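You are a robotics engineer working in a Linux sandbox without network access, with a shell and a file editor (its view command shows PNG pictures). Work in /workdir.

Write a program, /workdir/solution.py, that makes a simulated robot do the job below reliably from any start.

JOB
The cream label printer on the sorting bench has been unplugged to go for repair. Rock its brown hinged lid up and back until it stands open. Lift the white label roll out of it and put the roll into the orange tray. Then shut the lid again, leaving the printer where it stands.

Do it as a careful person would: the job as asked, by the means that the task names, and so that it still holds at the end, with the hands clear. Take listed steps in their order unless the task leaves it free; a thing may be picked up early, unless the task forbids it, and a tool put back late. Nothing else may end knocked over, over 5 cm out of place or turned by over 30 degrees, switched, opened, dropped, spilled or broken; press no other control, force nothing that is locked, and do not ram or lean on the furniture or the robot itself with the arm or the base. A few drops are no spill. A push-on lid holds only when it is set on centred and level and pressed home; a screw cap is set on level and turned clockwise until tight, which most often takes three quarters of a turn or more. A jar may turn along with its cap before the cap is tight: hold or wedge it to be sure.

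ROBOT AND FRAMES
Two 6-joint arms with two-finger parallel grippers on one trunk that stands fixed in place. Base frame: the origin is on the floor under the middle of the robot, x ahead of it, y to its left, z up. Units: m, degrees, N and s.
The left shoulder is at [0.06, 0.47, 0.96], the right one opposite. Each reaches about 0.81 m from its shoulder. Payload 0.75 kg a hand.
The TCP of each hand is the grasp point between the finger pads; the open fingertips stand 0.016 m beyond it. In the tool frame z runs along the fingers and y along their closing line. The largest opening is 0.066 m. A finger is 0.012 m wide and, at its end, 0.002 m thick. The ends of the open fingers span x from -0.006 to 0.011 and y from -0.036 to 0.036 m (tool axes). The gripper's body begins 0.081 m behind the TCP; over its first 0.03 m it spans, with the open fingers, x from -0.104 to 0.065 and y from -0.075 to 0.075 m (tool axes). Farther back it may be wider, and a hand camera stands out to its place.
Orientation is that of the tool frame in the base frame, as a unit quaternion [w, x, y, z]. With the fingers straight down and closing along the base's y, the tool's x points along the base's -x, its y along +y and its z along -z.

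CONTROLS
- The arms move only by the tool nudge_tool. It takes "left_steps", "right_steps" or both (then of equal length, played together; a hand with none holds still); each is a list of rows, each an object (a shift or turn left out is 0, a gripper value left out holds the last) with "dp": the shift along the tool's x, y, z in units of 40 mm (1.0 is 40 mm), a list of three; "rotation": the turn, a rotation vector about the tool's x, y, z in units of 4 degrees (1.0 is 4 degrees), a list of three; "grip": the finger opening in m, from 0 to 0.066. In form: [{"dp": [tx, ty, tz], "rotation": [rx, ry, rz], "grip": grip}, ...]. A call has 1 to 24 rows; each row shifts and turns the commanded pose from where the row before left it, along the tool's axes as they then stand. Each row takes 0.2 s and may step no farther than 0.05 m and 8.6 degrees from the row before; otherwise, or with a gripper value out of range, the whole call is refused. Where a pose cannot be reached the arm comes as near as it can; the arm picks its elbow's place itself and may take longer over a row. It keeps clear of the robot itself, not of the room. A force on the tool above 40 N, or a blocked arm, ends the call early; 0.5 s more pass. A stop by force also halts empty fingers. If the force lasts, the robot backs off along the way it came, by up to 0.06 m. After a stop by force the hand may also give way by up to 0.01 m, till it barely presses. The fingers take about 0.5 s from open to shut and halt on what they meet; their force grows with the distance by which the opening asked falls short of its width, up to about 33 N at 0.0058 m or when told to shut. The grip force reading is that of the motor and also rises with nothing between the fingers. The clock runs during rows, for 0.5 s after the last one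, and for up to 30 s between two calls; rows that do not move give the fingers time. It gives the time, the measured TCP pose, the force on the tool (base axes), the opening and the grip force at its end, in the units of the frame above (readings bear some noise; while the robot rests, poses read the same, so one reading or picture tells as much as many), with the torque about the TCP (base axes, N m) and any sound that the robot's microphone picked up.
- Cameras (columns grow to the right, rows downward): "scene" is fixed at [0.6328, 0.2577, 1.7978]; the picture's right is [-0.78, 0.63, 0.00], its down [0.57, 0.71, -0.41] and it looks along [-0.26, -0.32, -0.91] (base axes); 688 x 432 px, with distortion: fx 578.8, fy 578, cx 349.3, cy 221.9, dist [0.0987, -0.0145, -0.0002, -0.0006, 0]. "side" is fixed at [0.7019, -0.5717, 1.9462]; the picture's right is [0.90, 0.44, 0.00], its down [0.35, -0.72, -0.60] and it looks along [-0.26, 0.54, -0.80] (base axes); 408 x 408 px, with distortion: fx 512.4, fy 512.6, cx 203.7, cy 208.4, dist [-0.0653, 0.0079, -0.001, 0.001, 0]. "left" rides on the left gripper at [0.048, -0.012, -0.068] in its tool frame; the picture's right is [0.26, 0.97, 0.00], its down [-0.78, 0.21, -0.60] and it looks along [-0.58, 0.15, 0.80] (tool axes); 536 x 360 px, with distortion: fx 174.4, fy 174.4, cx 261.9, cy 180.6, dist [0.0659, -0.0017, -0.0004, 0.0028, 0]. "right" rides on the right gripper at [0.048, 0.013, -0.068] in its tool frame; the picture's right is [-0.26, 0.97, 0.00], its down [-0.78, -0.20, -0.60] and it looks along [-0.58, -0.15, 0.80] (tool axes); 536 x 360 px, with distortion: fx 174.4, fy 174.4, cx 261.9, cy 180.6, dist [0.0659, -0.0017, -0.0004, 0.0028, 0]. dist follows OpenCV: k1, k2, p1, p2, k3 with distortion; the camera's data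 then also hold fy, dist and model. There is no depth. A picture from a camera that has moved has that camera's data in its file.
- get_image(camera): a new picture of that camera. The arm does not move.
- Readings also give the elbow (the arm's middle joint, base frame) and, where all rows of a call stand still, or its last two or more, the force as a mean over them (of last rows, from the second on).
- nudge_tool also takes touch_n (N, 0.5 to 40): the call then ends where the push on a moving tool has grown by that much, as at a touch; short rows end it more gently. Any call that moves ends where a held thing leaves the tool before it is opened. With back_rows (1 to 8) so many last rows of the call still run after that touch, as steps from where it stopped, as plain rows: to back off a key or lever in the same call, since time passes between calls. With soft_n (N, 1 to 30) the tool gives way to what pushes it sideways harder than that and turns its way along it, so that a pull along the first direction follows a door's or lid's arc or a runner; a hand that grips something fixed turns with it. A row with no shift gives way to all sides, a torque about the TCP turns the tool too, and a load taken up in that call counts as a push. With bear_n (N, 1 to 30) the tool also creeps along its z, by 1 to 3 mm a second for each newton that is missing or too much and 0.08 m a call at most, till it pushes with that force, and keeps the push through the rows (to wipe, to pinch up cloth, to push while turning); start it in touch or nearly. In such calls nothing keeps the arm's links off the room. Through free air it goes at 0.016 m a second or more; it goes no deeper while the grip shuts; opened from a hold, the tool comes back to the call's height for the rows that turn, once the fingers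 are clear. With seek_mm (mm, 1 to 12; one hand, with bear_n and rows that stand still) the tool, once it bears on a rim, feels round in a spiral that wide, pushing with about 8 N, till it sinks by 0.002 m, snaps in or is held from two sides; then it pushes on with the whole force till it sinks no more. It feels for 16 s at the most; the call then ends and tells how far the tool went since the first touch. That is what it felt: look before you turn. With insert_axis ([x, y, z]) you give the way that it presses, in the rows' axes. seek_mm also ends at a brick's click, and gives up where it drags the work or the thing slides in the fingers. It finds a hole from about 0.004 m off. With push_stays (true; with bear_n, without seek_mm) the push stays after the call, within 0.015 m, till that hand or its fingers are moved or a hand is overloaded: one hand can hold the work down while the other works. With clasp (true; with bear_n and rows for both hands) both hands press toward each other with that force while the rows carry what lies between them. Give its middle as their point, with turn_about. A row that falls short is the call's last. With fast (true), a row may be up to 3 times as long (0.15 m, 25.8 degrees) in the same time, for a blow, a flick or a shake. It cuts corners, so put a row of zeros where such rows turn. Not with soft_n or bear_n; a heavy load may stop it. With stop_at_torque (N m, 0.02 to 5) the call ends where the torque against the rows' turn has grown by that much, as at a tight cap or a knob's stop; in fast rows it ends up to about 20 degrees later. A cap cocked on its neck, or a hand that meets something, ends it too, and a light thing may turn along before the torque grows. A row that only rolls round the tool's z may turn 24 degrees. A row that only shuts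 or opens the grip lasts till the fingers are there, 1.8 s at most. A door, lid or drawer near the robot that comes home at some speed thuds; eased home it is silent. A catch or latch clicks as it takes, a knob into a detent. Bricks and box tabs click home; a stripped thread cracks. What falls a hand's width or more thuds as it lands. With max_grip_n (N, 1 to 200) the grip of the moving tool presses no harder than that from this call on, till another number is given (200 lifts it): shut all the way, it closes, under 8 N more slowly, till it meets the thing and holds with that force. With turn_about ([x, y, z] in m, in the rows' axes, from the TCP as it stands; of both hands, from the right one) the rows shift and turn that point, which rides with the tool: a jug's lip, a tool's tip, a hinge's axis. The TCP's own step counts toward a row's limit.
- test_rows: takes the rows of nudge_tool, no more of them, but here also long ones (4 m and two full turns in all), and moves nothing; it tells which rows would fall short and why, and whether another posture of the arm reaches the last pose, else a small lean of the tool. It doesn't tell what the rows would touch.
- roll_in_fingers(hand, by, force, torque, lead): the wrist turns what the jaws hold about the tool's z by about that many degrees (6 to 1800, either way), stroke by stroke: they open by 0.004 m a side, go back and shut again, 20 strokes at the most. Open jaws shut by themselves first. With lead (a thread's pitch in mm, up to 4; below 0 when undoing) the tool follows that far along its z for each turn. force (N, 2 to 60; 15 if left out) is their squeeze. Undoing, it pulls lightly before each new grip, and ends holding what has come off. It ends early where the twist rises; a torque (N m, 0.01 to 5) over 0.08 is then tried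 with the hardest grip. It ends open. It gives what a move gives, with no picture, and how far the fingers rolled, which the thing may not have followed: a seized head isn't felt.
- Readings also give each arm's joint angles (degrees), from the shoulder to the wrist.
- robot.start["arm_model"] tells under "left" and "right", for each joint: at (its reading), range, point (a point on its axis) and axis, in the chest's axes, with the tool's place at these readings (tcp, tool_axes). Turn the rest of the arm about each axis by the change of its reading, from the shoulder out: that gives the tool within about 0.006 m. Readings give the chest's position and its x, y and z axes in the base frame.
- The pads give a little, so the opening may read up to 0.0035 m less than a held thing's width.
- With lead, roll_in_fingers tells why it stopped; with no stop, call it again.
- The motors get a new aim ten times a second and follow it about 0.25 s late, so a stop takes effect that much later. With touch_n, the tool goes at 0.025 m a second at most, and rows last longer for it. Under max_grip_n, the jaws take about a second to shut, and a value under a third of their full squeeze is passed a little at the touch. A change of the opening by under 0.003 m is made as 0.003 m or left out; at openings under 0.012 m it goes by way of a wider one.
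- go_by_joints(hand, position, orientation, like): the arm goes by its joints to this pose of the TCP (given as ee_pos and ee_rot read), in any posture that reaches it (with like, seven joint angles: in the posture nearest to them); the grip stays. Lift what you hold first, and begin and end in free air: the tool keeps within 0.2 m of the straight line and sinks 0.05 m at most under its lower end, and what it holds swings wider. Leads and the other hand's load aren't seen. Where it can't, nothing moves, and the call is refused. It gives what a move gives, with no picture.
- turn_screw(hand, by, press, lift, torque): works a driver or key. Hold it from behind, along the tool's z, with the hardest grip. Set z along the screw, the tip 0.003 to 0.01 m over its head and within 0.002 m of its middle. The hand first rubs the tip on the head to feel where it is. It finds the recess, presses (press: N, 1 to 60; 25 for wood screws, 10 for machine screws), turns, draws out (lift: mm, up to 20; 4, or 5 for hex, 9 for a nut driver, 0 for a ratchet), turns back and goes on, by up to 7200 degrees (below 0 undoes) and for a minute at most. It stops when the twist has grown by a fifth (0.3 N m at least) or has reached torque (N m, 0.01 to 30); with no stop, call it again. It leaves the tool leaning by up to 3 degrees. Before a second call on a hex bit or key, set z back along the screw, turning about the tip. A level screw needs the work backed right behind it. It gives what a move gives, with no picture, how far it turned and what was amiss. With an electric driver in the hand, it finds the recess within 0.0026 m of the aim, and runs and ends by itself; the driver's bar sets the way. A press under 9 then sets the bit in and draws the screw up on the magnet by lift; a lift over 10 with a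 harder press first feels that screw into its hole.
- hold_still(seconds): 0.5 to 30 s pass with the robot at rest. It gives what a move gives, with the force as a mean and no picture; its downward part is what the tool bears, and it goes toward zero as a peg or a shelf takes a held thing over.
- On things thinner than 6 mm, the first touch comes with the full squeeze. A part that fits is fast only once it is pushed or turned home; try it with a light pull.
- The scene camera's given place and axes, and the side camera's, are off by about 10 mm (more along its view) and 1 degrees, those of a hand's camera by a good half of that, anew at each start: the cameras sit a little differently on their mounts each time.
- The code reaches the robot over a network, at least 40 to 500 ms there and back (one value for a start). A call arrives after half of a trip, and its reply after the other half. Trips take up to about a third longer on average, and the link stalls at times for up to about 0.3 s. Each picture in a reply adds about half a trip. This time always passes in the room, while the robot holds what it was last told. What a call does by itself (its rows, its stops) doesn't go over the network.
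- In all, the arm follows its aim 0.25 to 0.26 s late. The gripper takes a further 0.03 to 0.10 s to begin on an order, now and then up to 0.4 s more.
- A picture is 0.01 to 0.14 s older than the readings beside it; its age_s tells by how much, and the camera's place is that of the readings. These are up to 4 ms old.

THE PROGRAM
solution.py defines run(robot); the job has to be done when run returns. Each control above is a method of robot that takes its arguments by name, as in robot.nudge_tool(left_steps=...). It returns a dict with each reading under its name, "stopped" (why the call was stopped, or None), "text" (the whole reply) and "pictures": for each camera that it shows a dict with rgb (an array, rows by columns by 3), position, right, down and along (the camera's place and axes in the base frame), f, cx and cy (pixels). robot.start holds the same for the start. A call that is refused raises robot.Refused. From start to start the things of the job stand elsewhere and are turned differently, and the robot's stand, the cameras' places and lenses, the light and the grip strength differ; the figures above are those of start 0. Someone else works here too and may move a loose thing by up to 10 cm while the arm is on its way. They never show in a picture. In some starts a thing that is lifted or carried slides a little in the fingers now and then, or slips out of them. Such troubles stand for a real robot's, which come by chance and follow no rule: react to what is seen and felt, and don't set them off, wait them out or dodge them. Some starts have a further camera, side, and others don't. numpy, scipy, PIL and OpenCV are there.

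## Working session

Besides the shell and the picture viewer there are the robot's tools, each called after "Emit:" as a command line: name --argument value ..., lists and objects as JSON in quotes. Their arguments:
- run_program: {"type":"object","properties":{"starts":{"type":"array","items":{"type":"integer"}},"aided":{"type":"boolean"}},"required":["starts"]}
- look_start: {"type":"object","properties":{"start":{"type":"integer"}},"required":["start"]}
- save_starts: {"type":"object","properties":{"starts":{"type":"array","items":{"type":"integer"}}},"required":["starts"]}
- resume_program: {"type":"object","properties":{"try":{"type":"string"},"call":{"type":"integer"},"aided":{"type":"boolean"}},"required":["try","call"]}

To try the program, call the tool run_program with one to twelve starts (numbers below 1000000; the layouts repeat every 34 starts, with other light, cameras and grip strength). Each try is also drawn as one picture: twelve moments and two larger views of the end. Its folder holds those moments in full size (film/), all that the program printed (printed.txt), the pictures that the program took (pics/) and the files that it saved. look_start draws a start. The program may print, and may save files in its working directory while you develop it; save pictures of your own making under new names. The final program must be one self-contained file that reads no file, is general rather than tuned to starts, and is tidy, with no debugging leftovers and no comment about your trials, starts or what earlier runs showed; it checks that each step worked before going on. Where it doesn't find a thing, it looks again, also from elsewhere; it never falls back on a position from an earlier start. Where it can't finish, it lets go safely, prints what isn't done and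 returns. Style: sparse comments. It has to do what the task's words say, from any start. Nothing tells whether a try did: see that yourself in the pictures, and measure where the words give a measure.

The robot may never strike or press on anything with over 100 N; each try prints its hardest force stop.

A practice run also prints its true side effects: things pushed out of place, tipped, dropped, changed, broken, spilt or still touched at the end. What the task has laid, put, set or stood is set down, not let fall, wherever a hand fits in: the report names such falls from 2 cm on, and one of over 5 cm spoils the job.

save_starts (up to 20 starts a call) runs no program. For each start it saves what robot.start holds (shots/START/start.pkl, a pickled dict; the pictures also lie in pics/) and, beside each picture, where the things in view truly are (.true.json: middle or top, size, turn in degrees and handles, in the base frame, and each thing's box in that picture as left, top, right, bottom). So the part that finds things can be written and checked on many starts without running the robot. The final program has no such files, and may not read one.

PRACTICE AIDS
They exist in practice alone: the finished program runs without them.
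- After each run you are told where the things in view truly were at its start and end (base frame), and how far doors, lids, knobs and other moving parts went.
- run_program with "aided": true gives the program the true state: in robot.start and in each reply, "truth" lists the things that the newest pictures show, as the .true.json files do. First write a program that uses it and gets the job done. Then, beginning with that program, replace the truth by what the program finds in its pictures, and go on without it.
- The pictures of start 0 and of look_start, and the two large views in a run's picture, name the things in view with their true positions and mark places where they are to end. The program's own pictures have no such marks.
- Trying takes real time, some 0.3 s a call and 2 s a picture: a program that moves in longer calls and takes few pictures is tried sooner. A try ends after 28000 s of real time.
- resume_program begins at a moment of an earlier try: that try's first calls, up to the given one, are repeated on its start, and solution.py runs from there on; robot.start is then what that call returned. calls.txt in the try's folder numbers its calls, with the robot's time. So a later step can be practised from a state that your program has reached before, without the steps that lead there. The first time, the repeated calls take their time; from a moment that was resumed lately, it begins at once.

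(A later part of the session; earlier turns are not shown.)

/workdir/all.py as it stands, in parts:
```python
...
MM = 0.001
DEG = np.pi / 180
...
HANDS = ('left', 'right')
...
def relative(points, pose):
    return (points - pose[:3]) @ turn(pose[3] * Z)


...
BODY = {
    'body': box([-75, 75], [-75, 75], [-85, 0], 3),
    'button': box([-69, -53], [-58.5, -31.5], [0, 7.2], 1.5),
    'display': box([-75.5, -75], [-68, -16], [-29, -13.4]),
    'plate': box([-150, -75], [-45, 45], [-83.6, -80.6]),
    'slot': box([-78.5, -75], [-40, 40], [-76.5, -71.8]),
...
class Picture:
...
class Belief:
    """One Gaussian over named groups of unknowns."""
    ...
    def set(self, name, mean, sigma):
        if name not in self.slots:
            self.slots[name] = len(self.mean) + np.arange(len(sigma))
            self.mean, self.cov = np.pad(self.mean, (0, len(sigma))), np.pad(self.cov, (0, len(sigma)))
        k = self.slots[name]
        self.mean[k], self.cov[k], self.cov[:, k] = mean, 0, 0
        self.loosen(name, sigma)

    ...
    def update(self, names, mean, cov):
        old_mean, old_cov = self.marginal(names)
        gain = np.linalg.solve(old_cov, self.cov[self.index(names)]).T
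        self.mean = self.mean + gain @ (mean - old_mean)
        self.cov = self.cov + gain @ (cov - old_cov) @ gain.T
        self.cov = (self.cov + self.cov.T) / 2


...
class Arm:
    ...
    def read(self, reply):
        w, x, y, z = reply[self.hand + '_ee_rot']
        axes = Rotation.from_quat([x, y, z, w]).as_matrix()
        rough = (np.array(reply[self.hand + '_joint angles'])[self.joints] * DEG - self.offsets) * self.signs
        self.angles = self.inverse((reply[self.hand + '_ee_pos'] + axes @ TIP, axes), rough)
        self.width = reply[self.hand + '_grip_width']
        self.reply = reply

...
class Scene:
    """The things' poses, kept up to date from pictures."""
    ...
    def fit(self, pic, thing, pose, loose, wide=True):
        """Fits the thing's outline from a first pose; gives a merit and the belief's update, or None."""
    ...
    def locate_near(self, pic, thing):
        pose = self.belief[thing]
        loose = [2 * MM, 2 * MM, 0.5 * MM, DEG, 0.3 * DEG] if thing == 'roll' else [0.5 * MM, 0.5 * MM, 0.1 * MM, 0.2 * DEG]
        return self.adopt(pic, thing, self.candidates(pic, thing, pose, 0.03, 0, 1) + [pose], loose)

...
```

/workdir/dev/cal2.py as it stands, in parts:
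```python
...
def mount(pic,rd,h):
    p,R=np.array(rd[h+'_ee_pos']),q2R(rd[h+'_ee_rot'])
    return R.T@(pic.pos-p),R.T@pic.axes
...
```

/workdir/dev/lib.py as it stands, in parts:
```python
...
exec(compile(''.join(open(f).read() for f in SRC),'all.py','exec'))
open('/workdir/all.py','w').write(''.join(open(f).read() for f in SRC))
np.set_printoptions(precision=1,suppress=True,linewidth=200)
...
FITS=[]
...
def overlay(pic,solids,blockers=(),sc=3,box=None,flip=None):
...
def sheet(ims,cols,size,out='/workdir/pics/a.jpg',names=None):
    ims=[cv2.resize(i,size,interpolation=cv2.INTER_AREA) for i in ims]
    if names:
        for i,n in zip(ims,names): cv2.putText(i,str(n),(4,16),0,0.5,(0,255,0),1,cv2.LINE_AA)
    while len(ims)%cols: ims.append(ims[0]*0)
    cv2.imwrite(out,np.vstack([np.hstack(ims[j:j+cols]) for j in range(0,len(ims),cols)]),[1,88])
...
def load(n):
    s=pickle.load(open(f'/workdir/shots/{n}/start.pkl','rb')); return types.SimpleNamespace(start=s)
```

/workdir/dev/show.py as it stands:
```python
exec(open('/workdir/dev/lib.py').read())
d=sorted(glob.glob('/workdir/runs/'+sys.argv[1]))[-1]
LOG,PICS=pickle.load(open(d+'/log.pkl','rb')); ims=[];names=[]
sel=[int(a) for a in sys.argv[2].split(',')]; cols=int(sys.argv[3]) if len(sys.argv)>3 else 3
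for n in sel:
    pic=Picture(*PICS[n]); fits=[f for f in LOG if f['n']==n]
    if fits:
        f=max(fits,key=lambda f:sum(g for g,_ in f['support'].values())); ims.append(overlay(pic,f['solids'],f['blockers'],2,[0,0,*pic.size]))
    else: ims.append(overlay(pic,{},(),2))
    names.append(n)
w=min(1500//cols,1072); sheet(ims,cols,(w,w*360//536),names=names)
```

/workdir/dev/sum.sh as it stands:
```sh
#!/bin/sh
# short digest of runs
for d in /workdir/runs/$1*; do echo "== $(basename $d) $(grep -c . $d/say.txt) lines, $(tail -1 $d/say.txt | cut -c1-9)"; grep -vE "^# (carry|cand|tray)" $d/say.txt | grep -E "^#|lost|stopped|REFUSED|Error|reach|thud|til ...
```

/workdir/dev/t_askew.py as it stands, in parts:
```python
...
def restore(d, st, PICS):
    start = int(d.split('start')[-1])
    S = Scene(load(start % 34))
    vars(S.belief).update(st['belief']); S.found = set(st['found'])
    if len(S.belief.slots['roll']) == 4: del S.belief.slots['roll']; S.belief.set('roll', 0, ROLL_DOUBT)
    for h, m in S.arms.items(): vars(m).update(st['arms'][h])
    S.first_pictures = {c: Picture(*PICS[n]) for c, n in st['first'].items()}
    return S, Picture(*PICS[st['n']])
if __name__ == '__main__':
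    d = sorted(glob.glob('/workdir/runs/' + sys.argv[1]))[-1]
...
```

```bash
cd /workdir && head -24 runs/021_start245/say.txt | sed 's/  */ /g' | cut -c1-200; sh dev/sum.sh 021_start2[135][018] 150 16; python dev/show.py 021_start245 0,1,2,3,4,5 2
```

```text
 loca 2 scene printer [539.8 -16.2 950.5 1.8] lid 0.0 b113/133 l103/104 t20/20 s2 
 loca 2 scene tray [525.8 186.7 860. 67.6] t91/101 s0 
 loca 3 side printer [541.3 -20. 949.9 1.3] lid -0.0 b72/84 l68/70 t5/11 s2 
 loca 3 side tray WIDE [536.6 184.6 860. 65.8] t63/81 s0 
1 go_by l 0 t6.2 [ 301.4 470.4 1190.6] F [11.2 -0.7 11.7] w66.0 g0 
2 go_by r 0 t8.1 [ 389.6 -63.1 1080.7] F [ 9.5 17.1 5.8] w66.0 g0 
 loca 4 right printer [537.3 -20. 949.4 1.1] lid -0.0 b92/96 l94/95 t36/36 s1 [-144.8 -37.1 112.6] T:-0.0 [545. -30. 951.] tray [538. 174.]
4 nudge r 3 t10.4 [ 389.6 -62.6 1080.4] F [ 9. 17.9 6.3] w0.0 g26 
5 go_by r 0 t13.7 [ 386.8 -31.4 1015.1] F [2.9 2.9 4.5] w0.0 g25 
 loca 5 right printer [536.3 -19.4 949.2 0.9] lid -0.0 b18/34 l82/83 t45/45 s0 [-135.4 -4.9 55.9] T:-0.0 [545. -30. 951.] tray [538. 174.]
7 nudge r 5 t15.9 [427.2 -30.8 985. ] F [ -7.5 -14.2 2.3] w0.0 g25 
 loca 6 right printer [536.2 -19.3 949.2 0.9] lid -0.1 b16/16 l72/72 t50/50 s0 [-94.7 -4.9 25.7] T:-0.0 [545. -30. 951.] tray [538. 174.]
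9 nudge r 3 t17.7 [461.1 -28.2 975.6] F [ -9.1 -14.6 2.8] w0.0 g26 
 loca 7 right printer [536.2 -19.2 949.2 0.9] lid -0.1 l68/68 t43/45 s0 [-61. -2.5 16.4] T:-0.0 [545. -30. 951.] tray [538. 174.]
11 nudge r 3 t19.6 [486.3 -24.8 969.3] F [-10.1 -15.1 2.7] w0.0 g25 
 loca 8 right printer WIDE [577.1 11.9 949.3 89.2] lid -0.1 b0/66 l95/128 t0/5 s21 [-31.5 75.7 12.9] T:-0.0 [545. -30. 951.] tray [538. 174.]
# setback the printer has moved
13 nudge r 7 t23.4 [ 417.6 -27.4 1010.1] F [ 8.5 16.4 -3.7] w0.0 g26 
14 go_by r 0 t27.6 [ 302. -476.3 1190.8] F [ 1.6 1.5 -8.4] w0.0 g26 
15 go_by l 0 t30.0 [405.6 87.3 981.4] F [-2. 4.9 1.7] w66.0 g0 
 lost 9 left printer [577.1 11.9 949.3 89.2] lid -0.1 b3/119 l30/96 t12/45 s14 [ 79.3 169. 17.5] T:-0.0 [545. -30. 951.] tray [538. 174.]
 lost 10 scene printer [577.1 11.9 949.3 89.2] lid -0.1 b12/136 l12/107 t5/20 s0 T:-0.0 [545. -30. 951.] tray [538. 174.]
 lost 11 side printer [577.1 11.9 949.3 89.2] lid -0.1 b10/81 l12/70 t4/20 s0 T:-0.0 [545. -30. 951.] tray [538. 174.]
19 go_by l 0 t38.1 [ 301.3 470.7 1190.9] F [10.6 -0.7 12.6] w66.0 g0 
== 021_start211 132 lines, cpu 30.21
# bench [374.3 90.4 888.6] [90. 0. 50.]
# INJECT 2 of 36
# setback the arm was stopped while it carried the roll
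# bench [374.3 90.4 888.7] [90. 0. 50.]
# pick left 96 [0. 0. 7.] [-90.4 0. 50. ] gap 17.9
== 021_start238 173 lines, cpu 32.87
# INJECT 2 of 29
# setback the roll is not in the fingers
# pick left 100 [6.4 0. 0.6] [-57.8 0. 50. ] gap 16.0
 lost 33 scene tray [529.7 173.9 860. -10.8] t11/11 s0 T:95.0 [545. -80. 951.] tray [529. 181.] roll [571. 44. 890.]
 lost 34 side tray [529.7 173.9 860. -10.8] t24/24 s0 T:95.0 [545. -80. 951.] tray [529. 181.] roll [571. 44. 890.]
== 021_start250 207 lines, cpu 41.02
# bench [392.6 41.7 889.3] [75. 0. 60.]
# INJECT 2 of 32
# setback the roll is not in the fingers
# pick right 19 [ 7. -0. 19.2] [-6. 38.4 60. ] gap 2.1
```

View /workdir/pics/a.jpg

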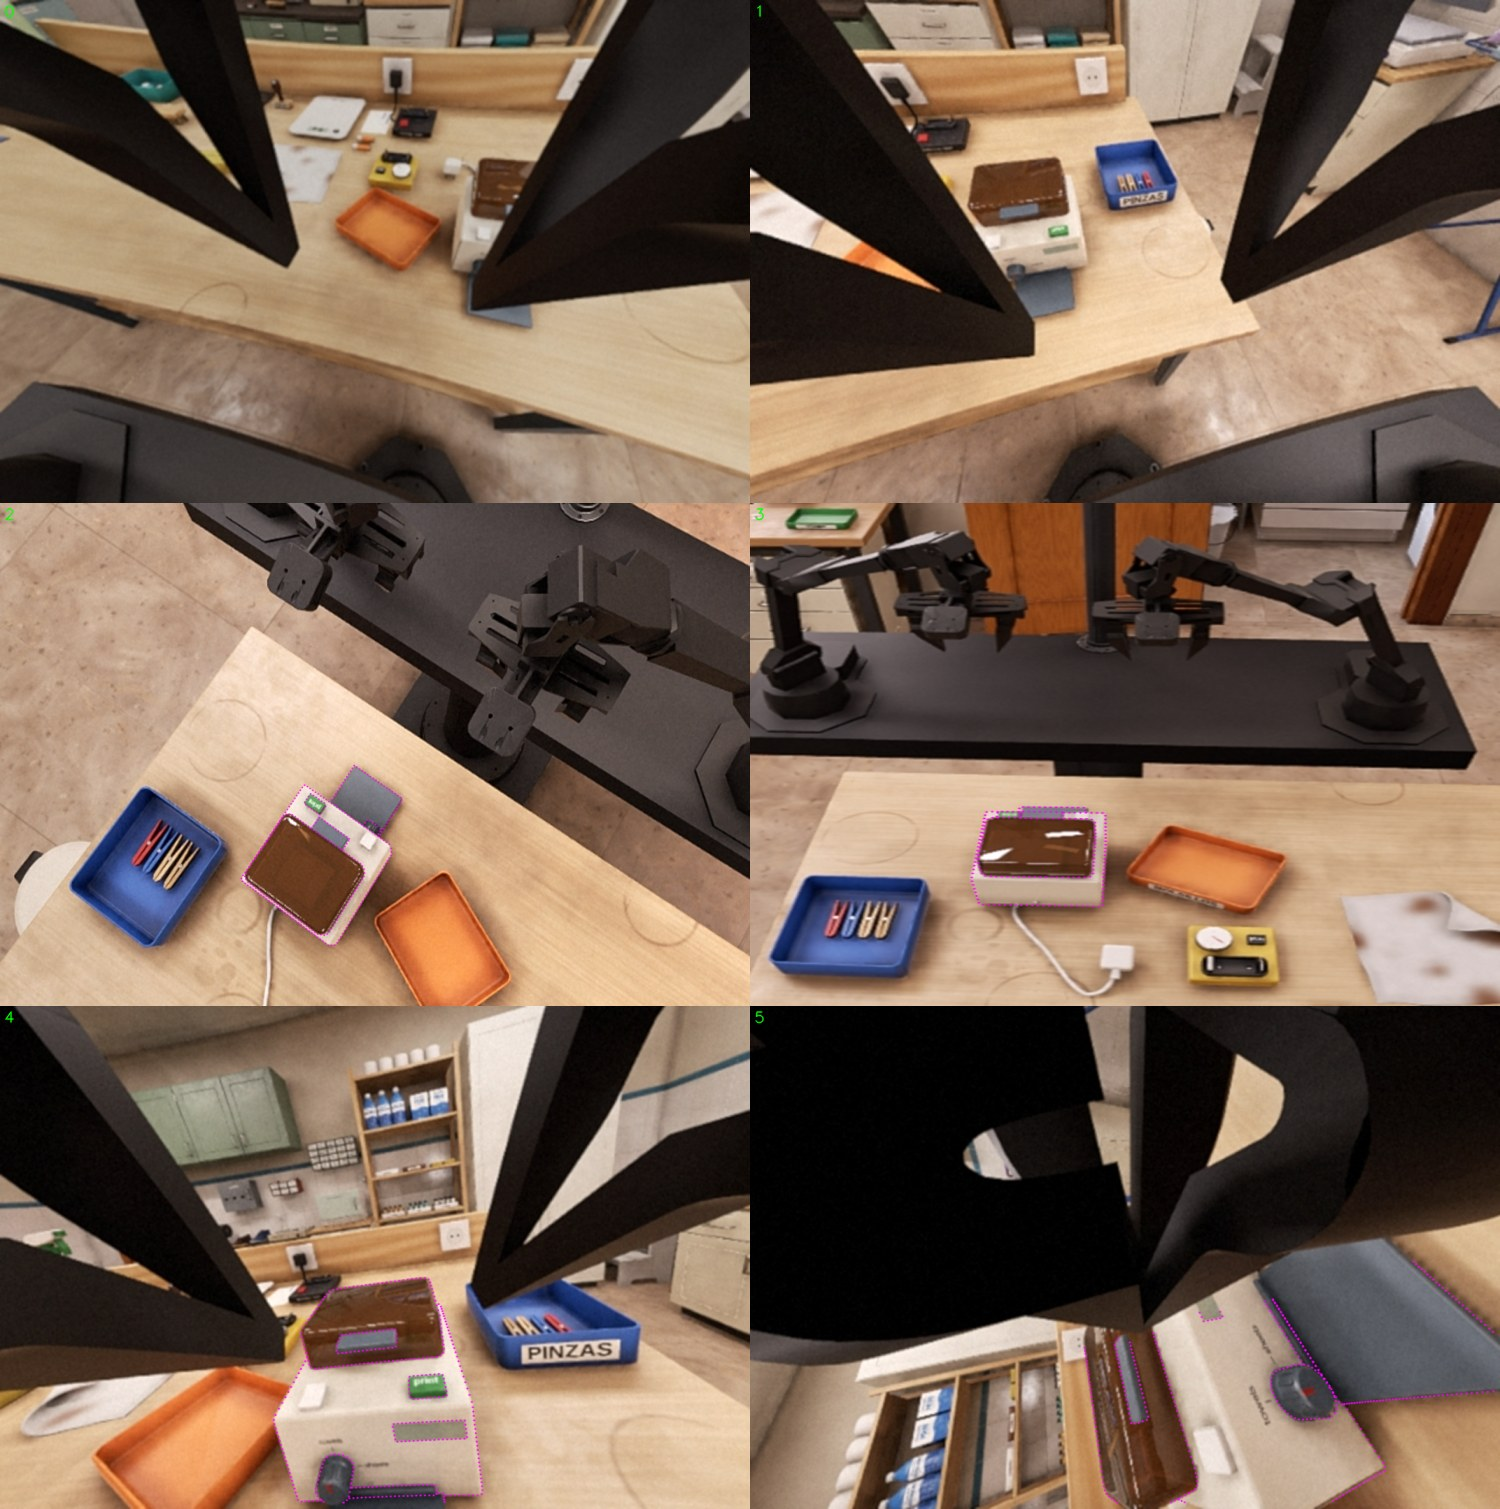

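```bash
cd /workdir && sed -n 1,22p runs/021_start245/calls.txt | cut -c1-260; cat > dev/fits.py <<'E'
exec(open('/workdir/dev/lib.py').read())
d=sorted(glob.glob('/workdir/runs/'+sys.argv[1]))[-1]
LOG,PICS=pickle.load(open(d+'/log.pkl','rb')); ims=[];names=[]
for n in map(int,sys.argv[2].split(',')):
    pic=Picture(*PICS[n])
    for f in [f for f in LOG if f['n']==n][:int(sys.argv[4]) if sys.argv[4:] else 4]:
        ims.append(overlay(pic,f['solids'],f['blockers'],2,[0,0,*pic.size])); names.append(f"{n} {f['support']} s{f['surprise']:.0f}"); print(names[-1], f['x'][:3]*1e3, f['x'][3:]/DEG)
cols=int(sys.argv[3]); w=min(1500//cols,1072); sheet(ims,cols,(w,w*360//536),names=names)
E
python dev/fits.py 021_start245 7,8 2 2
```

```text
1 6.2 s go_by_joints
2 8.1 s go_by_joints
3 8.2 s get_image
4 10.4 s nudge_tool
5 13.7 s go_by_joints
6 13.8 s get_image
7 15.9 s nudge_tool
8 16.0 s get_image
9 17.7 s nudge_tool
10 17.8 s get_image
11 19.6 s nudge_tool
12 19.6 s get_image
13 23.4 s nudge_tool
14 27.6 s go_by_joints
15 30.0 s go_by_joints
16 30.1 s get_image
17 32.1 s get_image
18 33.8 s get_image
19 38.1 s go_by_joints
20 38.2 s get_image
21 40.0 s get_image
22 43.6 s go_by_joints
7 {'slot': (19, 32), 'dial': (50, 89), 'lid': (68, 68), 'tab': (43, 45)} s0 [536.2 -19.2 949.2] [ 0.9 -0.1  0.1  0.   0.   2.   0.6 -0.5]
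7 {'slot': (19, 32), 'dial': (50, 89), 'lid': (68, 68), 'tab': (43, 45)} s0 [536.2 -19.2 949.2] [ 0.9 -0.1  0.1  0.   0.   2.   0.6 -0.5]
8 {'slot': (0, 12), 'dial': (1, 62), 'lid': (30, 60), 'tab': (0, 25)} s0 [536.2 -19.2 949.2] [ 0.8 -0.1  0.1 -0.   0.   2.   0.6 -0.6]
8 {'slot': (13, 25), 'dial': (40, 50), 'lid': (38, 61), 'tab': (5, 34)} s1 [536.2 -19.3 949.2] [ 0.8 -0.1  0.1 -0.1  0.   2.1  0.7 -0.5]
```

View /workdir/pics/a.jpg

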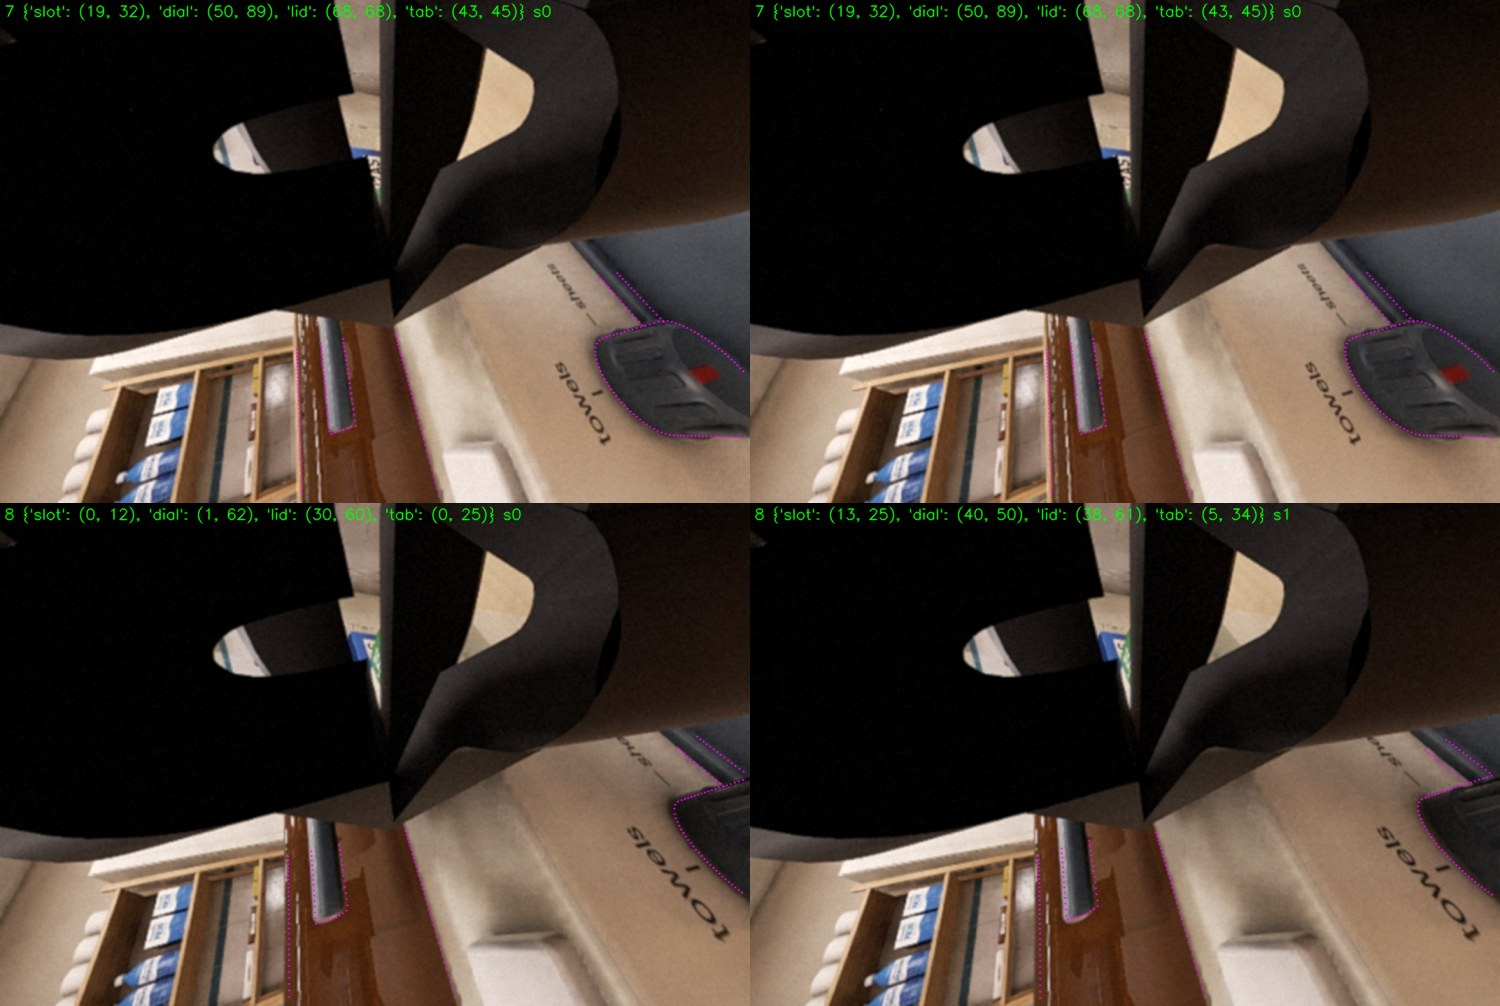

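```bash
cd /workdir && ls -d runs/01[1-9]* runs/02* | wc -l; grep -E "(lost|loca) .*(left|right) (printer|tray)" runs/01[1-9]*/say.txt runs/02*/say.txt | grep -v start245 | awk '{k=$2" "$5" "($6=="WIDE"?"WIDE":""); c[k]++} END{for(k in c) print k, c[k]}'; grep -E "lost .*(left|right) printer|(left|right) printer WIDE" runs/01[1-9]*/say.txt runs/02*/say.txt | grep -v start245 | sed 's/  */ /g; s/say.txt//; s/runs.//; s/ tray.*//' | cut -c1-170; du -sh runs; df -h /workdir | tail -1
```

```text
56
lost tray  8
loca printer WIDE 2
loca printer  1419
loca tray WIDE 9
lost printer  5
loca tray  127
012_start12/: lost 31 right printer [545.1 -80.3 950.2 0.3] lid 48.4 b0/32 l90/183 t17/52 s2 [ 44.1 -47.5 93.8] T:43.5 [545. -80. 951.]
015_start1028/: lost 31 right printer [ 593.3 -123.7 949.5 0.1] lid 48.5 b27/32 l64/183 t8/53 s0 [ 44.3 -47.7 96.8] 
017_start107/: lost 40 left printer [555.1 14.3 950.2 -0.1] lid 72.9 b65/80 l70/185 t21/53 s6 [84.2 46.8 96.3] T:64.1 [545. 20. 951.]
018_start145/: loca 42 left printer WIDE [544.4 17.2 949.5 0.4] lid 43.7 b1/59 l155/179 t38/51 s1 [46.1 48.1 91. ] T:42.1 [545. 20. 951.]
018_start166/: loca 43 left printer WIDE [548.4 12.9 949. -0.9] lid 44.3 b29/31 l128/168 t48/51 s1 [42.6 46. 96.9] T:43.8 [546. 20. 951.]
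020_start230/: lost 42 left printer [547.4 22. 949.7 -0.7] lid 73.1 b81/95 l72/157 t15/45 s3 [84.4 46.5 94.2] T:64.1 [546. 20. 951.]
020_start230/: lost 43 left printer [547.4 22. 949.7 -0.7] lid 48.1 b62/112 l23/153 t6/18 s4 [42.2 46.6 95.5] T:43.7 [546. 20. 951.]
2.8G	runs
/dev/vda        252G  4.3G   77G   6% /
```

```bash
cd /workdir && cat > dev/t_one.py <<'E'
exec(open('/workdir/dev/t_askew.py').read().split("if __name__")[0])
import copy
d = sorted(glob.glob('/workdir/runs/' + sys.argv[1]))[-1]
LOG, PICS = pickle.load(open(d + '/log.pkl', 'rb')); ST = pickle.load(open(d + '/states.pkl', 'rb'))
st = [s for s in ST if s['n'] == int(sys.argv[2])][0]
ims = []
for loose in (0.5, 2):
    S, pic = restore(d, copy.deepcopy(st), PICS)
    pose = S.printer
    S.fit(pic, 'printer', pose, [loose * MM] * 3 + [0.2 * DEG])
    f = FITS[-1]; print(f[4], f[5], f[6][:3] * 1e3 - pose[:3] * 1e3, f[6][3:] / DEG)
    ims.append(overlay(pic, f[2], f[3], 4, [0, 0, 536, 140]))
print(S.arms[pic.camera].calibrated, S.arms[pic.camera].mount[0] * 1e3, S.arms[pic.camera].stated_mount[0] * 1e3, PICS[st['n']][1].get('age_s'))
sheet(ims, 1, (1608, 420))
E
python dev/t_one.py 021_start245 8
```

```text
{'slot': (13, 25), 'dial': (40, 50), 'lid': (38, 61), 'tab': (5, 34)} 0.6585253955099196 [-0.  -0.1 -0. ] [ 0.8 -0.1  0.1 -0.1  0.   2.1  0.7 -0.5]
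{'slot': (2, 25), 'dial': (39, 50), 'lid': (37, 62), 'tab': (5, 33)} 0.313411005181978 [ 0.4 -0.3 -0.3] [ 0.8 -0.1  0.1 -0.   0.   2.   0.7 -0.5]
True [ 35.9   9.7 -62.3] [ 47.6  13.3 -68.3] 0.033
```

View /workdir/pics/a.jpg

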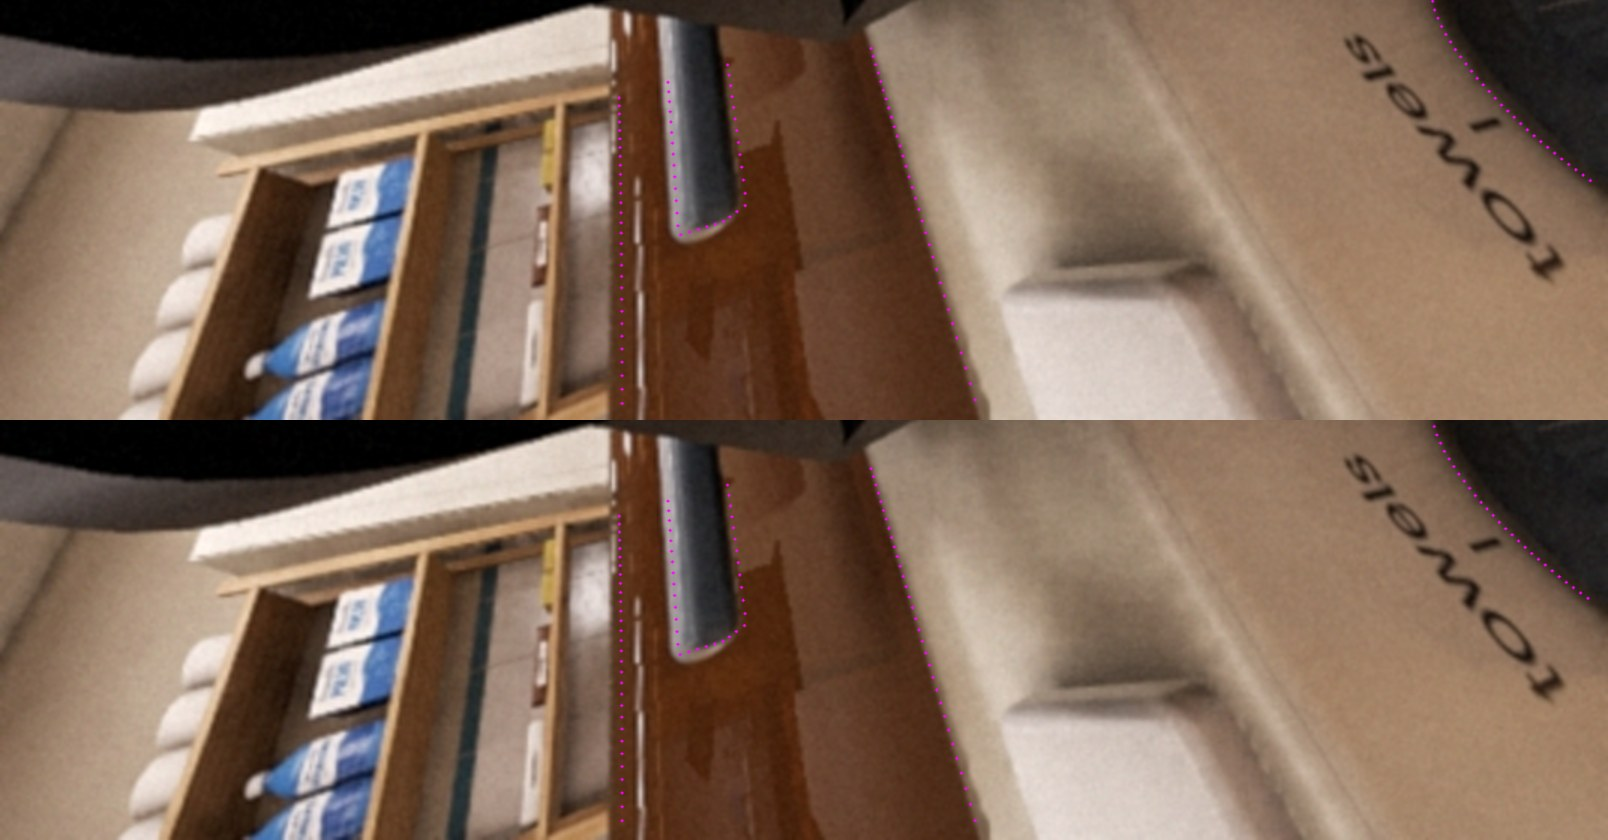

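```bash
cd /workdir && cat > dev/t_reg.py <<'E'
# replay of near fits of the printer from the hands, for variants of the code
src = open('/workdir/dev/t_askew.py').read().split("if __name__")[0]
exec(src)
import copy, functools
CODE = open('/workdir/all.py').read()
S0 = Scene(load(0))
def replay(pattern, limit=1.0):
    out = []
    for d in sorted(sum((glob.glob('/workdir/runs/' + p) for p in pattern.split(',')), [])):
        LOG, PICS = pickle.load(open(d + '/log.pkl', 'rb')); ST = pickle.load(open(d + '/states.pkl', 'rb'))
        for st in ST:
            if not isinstance(st['centre'], str) or st['centre'] != 'printer' or PICS[st['n']][0] not in HANDS: continue
            if '021_start245' in d and st['n'] > 8: continue
            S = copy.copy(S0); S.belief = Belief(); vars(S.belief).update(copy.deepcopy(st['belief'])); S.found = set(st['found'])
            S.arms = {h: copy.copy(m) for h, m in S0.arms.items()}
            for h, m in S.arms.items(): vars(m).update(st['arms'][h]); m.belief = S.belief
            pic = Picture(*PICS[st['n']])
            yield os.path.basename(d), st['n'], S, pic
def frac(s, names):
    g, t = np.sum([s.get(n, (0, 0)) for n in names], 0); return (g + 5) / max(t, 1)
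if __name__ == '__main__':
    if sys.argv[2:]: exec(open(sys.argv[2]).read())
    rows = []
    for name, n, S, pic in replay(sys.argv[1]):
        FITS.clear(); ok = S.locate_near(pic, 'printer')
        s = S.support if ok else max((f[4] for f in FITS), key=lambda s: sum(g for g, _ in s.values()))
        rows.append((name, n, ok, frac(s, ['lid', 'tab']), frac(s, ['body', 'lid']), S.lid / DEG, relative(S.arms[pic.camera].pose[0], S.printer) * 1e3))
    a = np.array([r[3] for r in rows]); b = np.array([r[4] for r in rows])
    print(len(rows), 'failed', sum(not r[2] for r in rows), 'lid+tab pct', np.percentile(a, [1, 3, 10, 50]) * 100, 'body+lid', np.percentile(b, [1, 3, 10, 50]) * 100)
    for r in sorted(rows, key=lambda r: min(r[3], r[4] + 0.05))[:10]: print(r[0], r[1], r[2], '%.2f %.2f lid %.1f' % r[3:6], r[6])
E
cat > /tmp/vB.py <<'E'
del BODY['dial'], BODY['slot']
E
cat > /tmp/vC.py <<'E'
_fo = fit_outlines
def fit_outlines(pic, model, x, mean, cov, reaches, *a):
    return _fo(pic, model, x, mean, cov, (14, 14, 10, 10, 7, 7, 5, 5, 3, 3), *a)
E
(time python dev/t_reg.py '020*,021*') > /tmp/A.txt 2>&1 & python dev/t_reg.py '020*,021*' /tmp/vB.py > /tmp/B.txt 2>&1; wait; python dev/t_reg.py '020*,021*' /tmp/vC.py > /tmp/C.txt 2>&1; cat /tmp/A.txt /tmp/B.txt /tmp/C.txt
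```

```text
254 failed 3 lid+tab pct [55.4 68.3 82.6 94.3] body+lid [64.5 71.5 82.5 94.6]
020_start230 43 False 0.36 0.32 lid 48.1 [42.2 46.6 95.5]
020_start230 42 False 0.42 0.60 lid 73.1 [84.4 46.5 94.2]
021_start245 8 False 0.51 0.70 lid -0.1 [-35.7   0.9   9.9]
020_start230 10 True 0.60 0.68 lid 41.3 [ 7.6  0.8 92.8]
021_start211 10 True 0.62 0.72 lid 39.8 [ 6.   2.1 90.4]
020_start231 39 True 0.74 0.58 lid 42.2 [41.4 48.3 93.2]
020_start211 10 True 0.63 0.73 lid 39.8 [ 6.   1.7 90.6]
021_start250 49 True 0.67 0.80 lid 46.8 [ 44.5 -47.  100.3]
020_start204 54 True 0.68 0.70 lid 66.3 [ 85.4 -47.3  96.7]
020_start240 12 True 0.69 0.73 lid 94.5 [104.1   3.2 114.6]

real	2m55.972s
user	2m56.129s
sys	0m1.332s
254 failed 4 lid+tab pct [52.1 63.1 82.2 93.7] body+lid [53.6 64.3 80.9 93.9]
020_start230 39 False 0.32 0.32 lid 95.1 [147.8 121.9  79.2]
021_start245 8 False 0.53 0.37 lid -0.1 [-35.7   0.9   9.9]
020_start204 8 False 0.50 0.53 lid -0.1 [-37.2  -0.4  11.6]
020_start204 54 False 0.51 0.58 lid 73.0 [ 85.9 -46.7  96.7]
021_start211 8 True 0.57 0.78 lid -0.0 [-41.4   0.8  10.5]
020_start211 8 True 0.59 0.79 lid -0.0 [-40.6   0.5  10.4]
020_start230 42 True 0.63 0.54 lid 63.2 [82.7 46.2 94.5]
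020_start230 10 True 0.60 0.68 lid 41.3 [ 7.6  0.8 92.8]
020_start231 38 True 0.64 0.57 lid 66.4 [87.3 51.1 90.8]
020_start231 39 True 0.74 0.58 lid 42.2 [41.3 48.3 93.2]
254 failed 4 lid+tab pct [50.7 66.1 81.9 93.8] body+lid [63.  70.9 81.9 93.3]
020_start230 43 False 0.38 0.35 lid 48.1 [42.2 46.6 95.5]
020_start230 42 False 0.42 0.64 lid 73.1 [84.4 46.5 94.2]
021_start245 8 False 0.50 0.69 lid -0.1 [-35.7   0.9   9.9]
020_start231 39 False 0.51 0.49 lid 47.3 [41.9 46.7 90.4]
021_start211 10 True 0.59 0.77 lid 40.5 [ 4.8  1.8 91.8]
021_start250 10 True 0.62 0.82 lid 43.0 [ 8.5 -0.  95.1]
020_start240 12 True 0.65 0.69 lid 94.5 [104.2   3.2 114.6]
020_start211 10 True 0.66 0.91 lid 41.6 [ 4.5  1.  93.4]
021_start250 49 True 0.66 0.80 lid 46.8 [ 44.5 -46.9 100.3]
020_start204 11 True 0.68 0.61 lid 75.8 [ 58.5   0.8 118.2]
```

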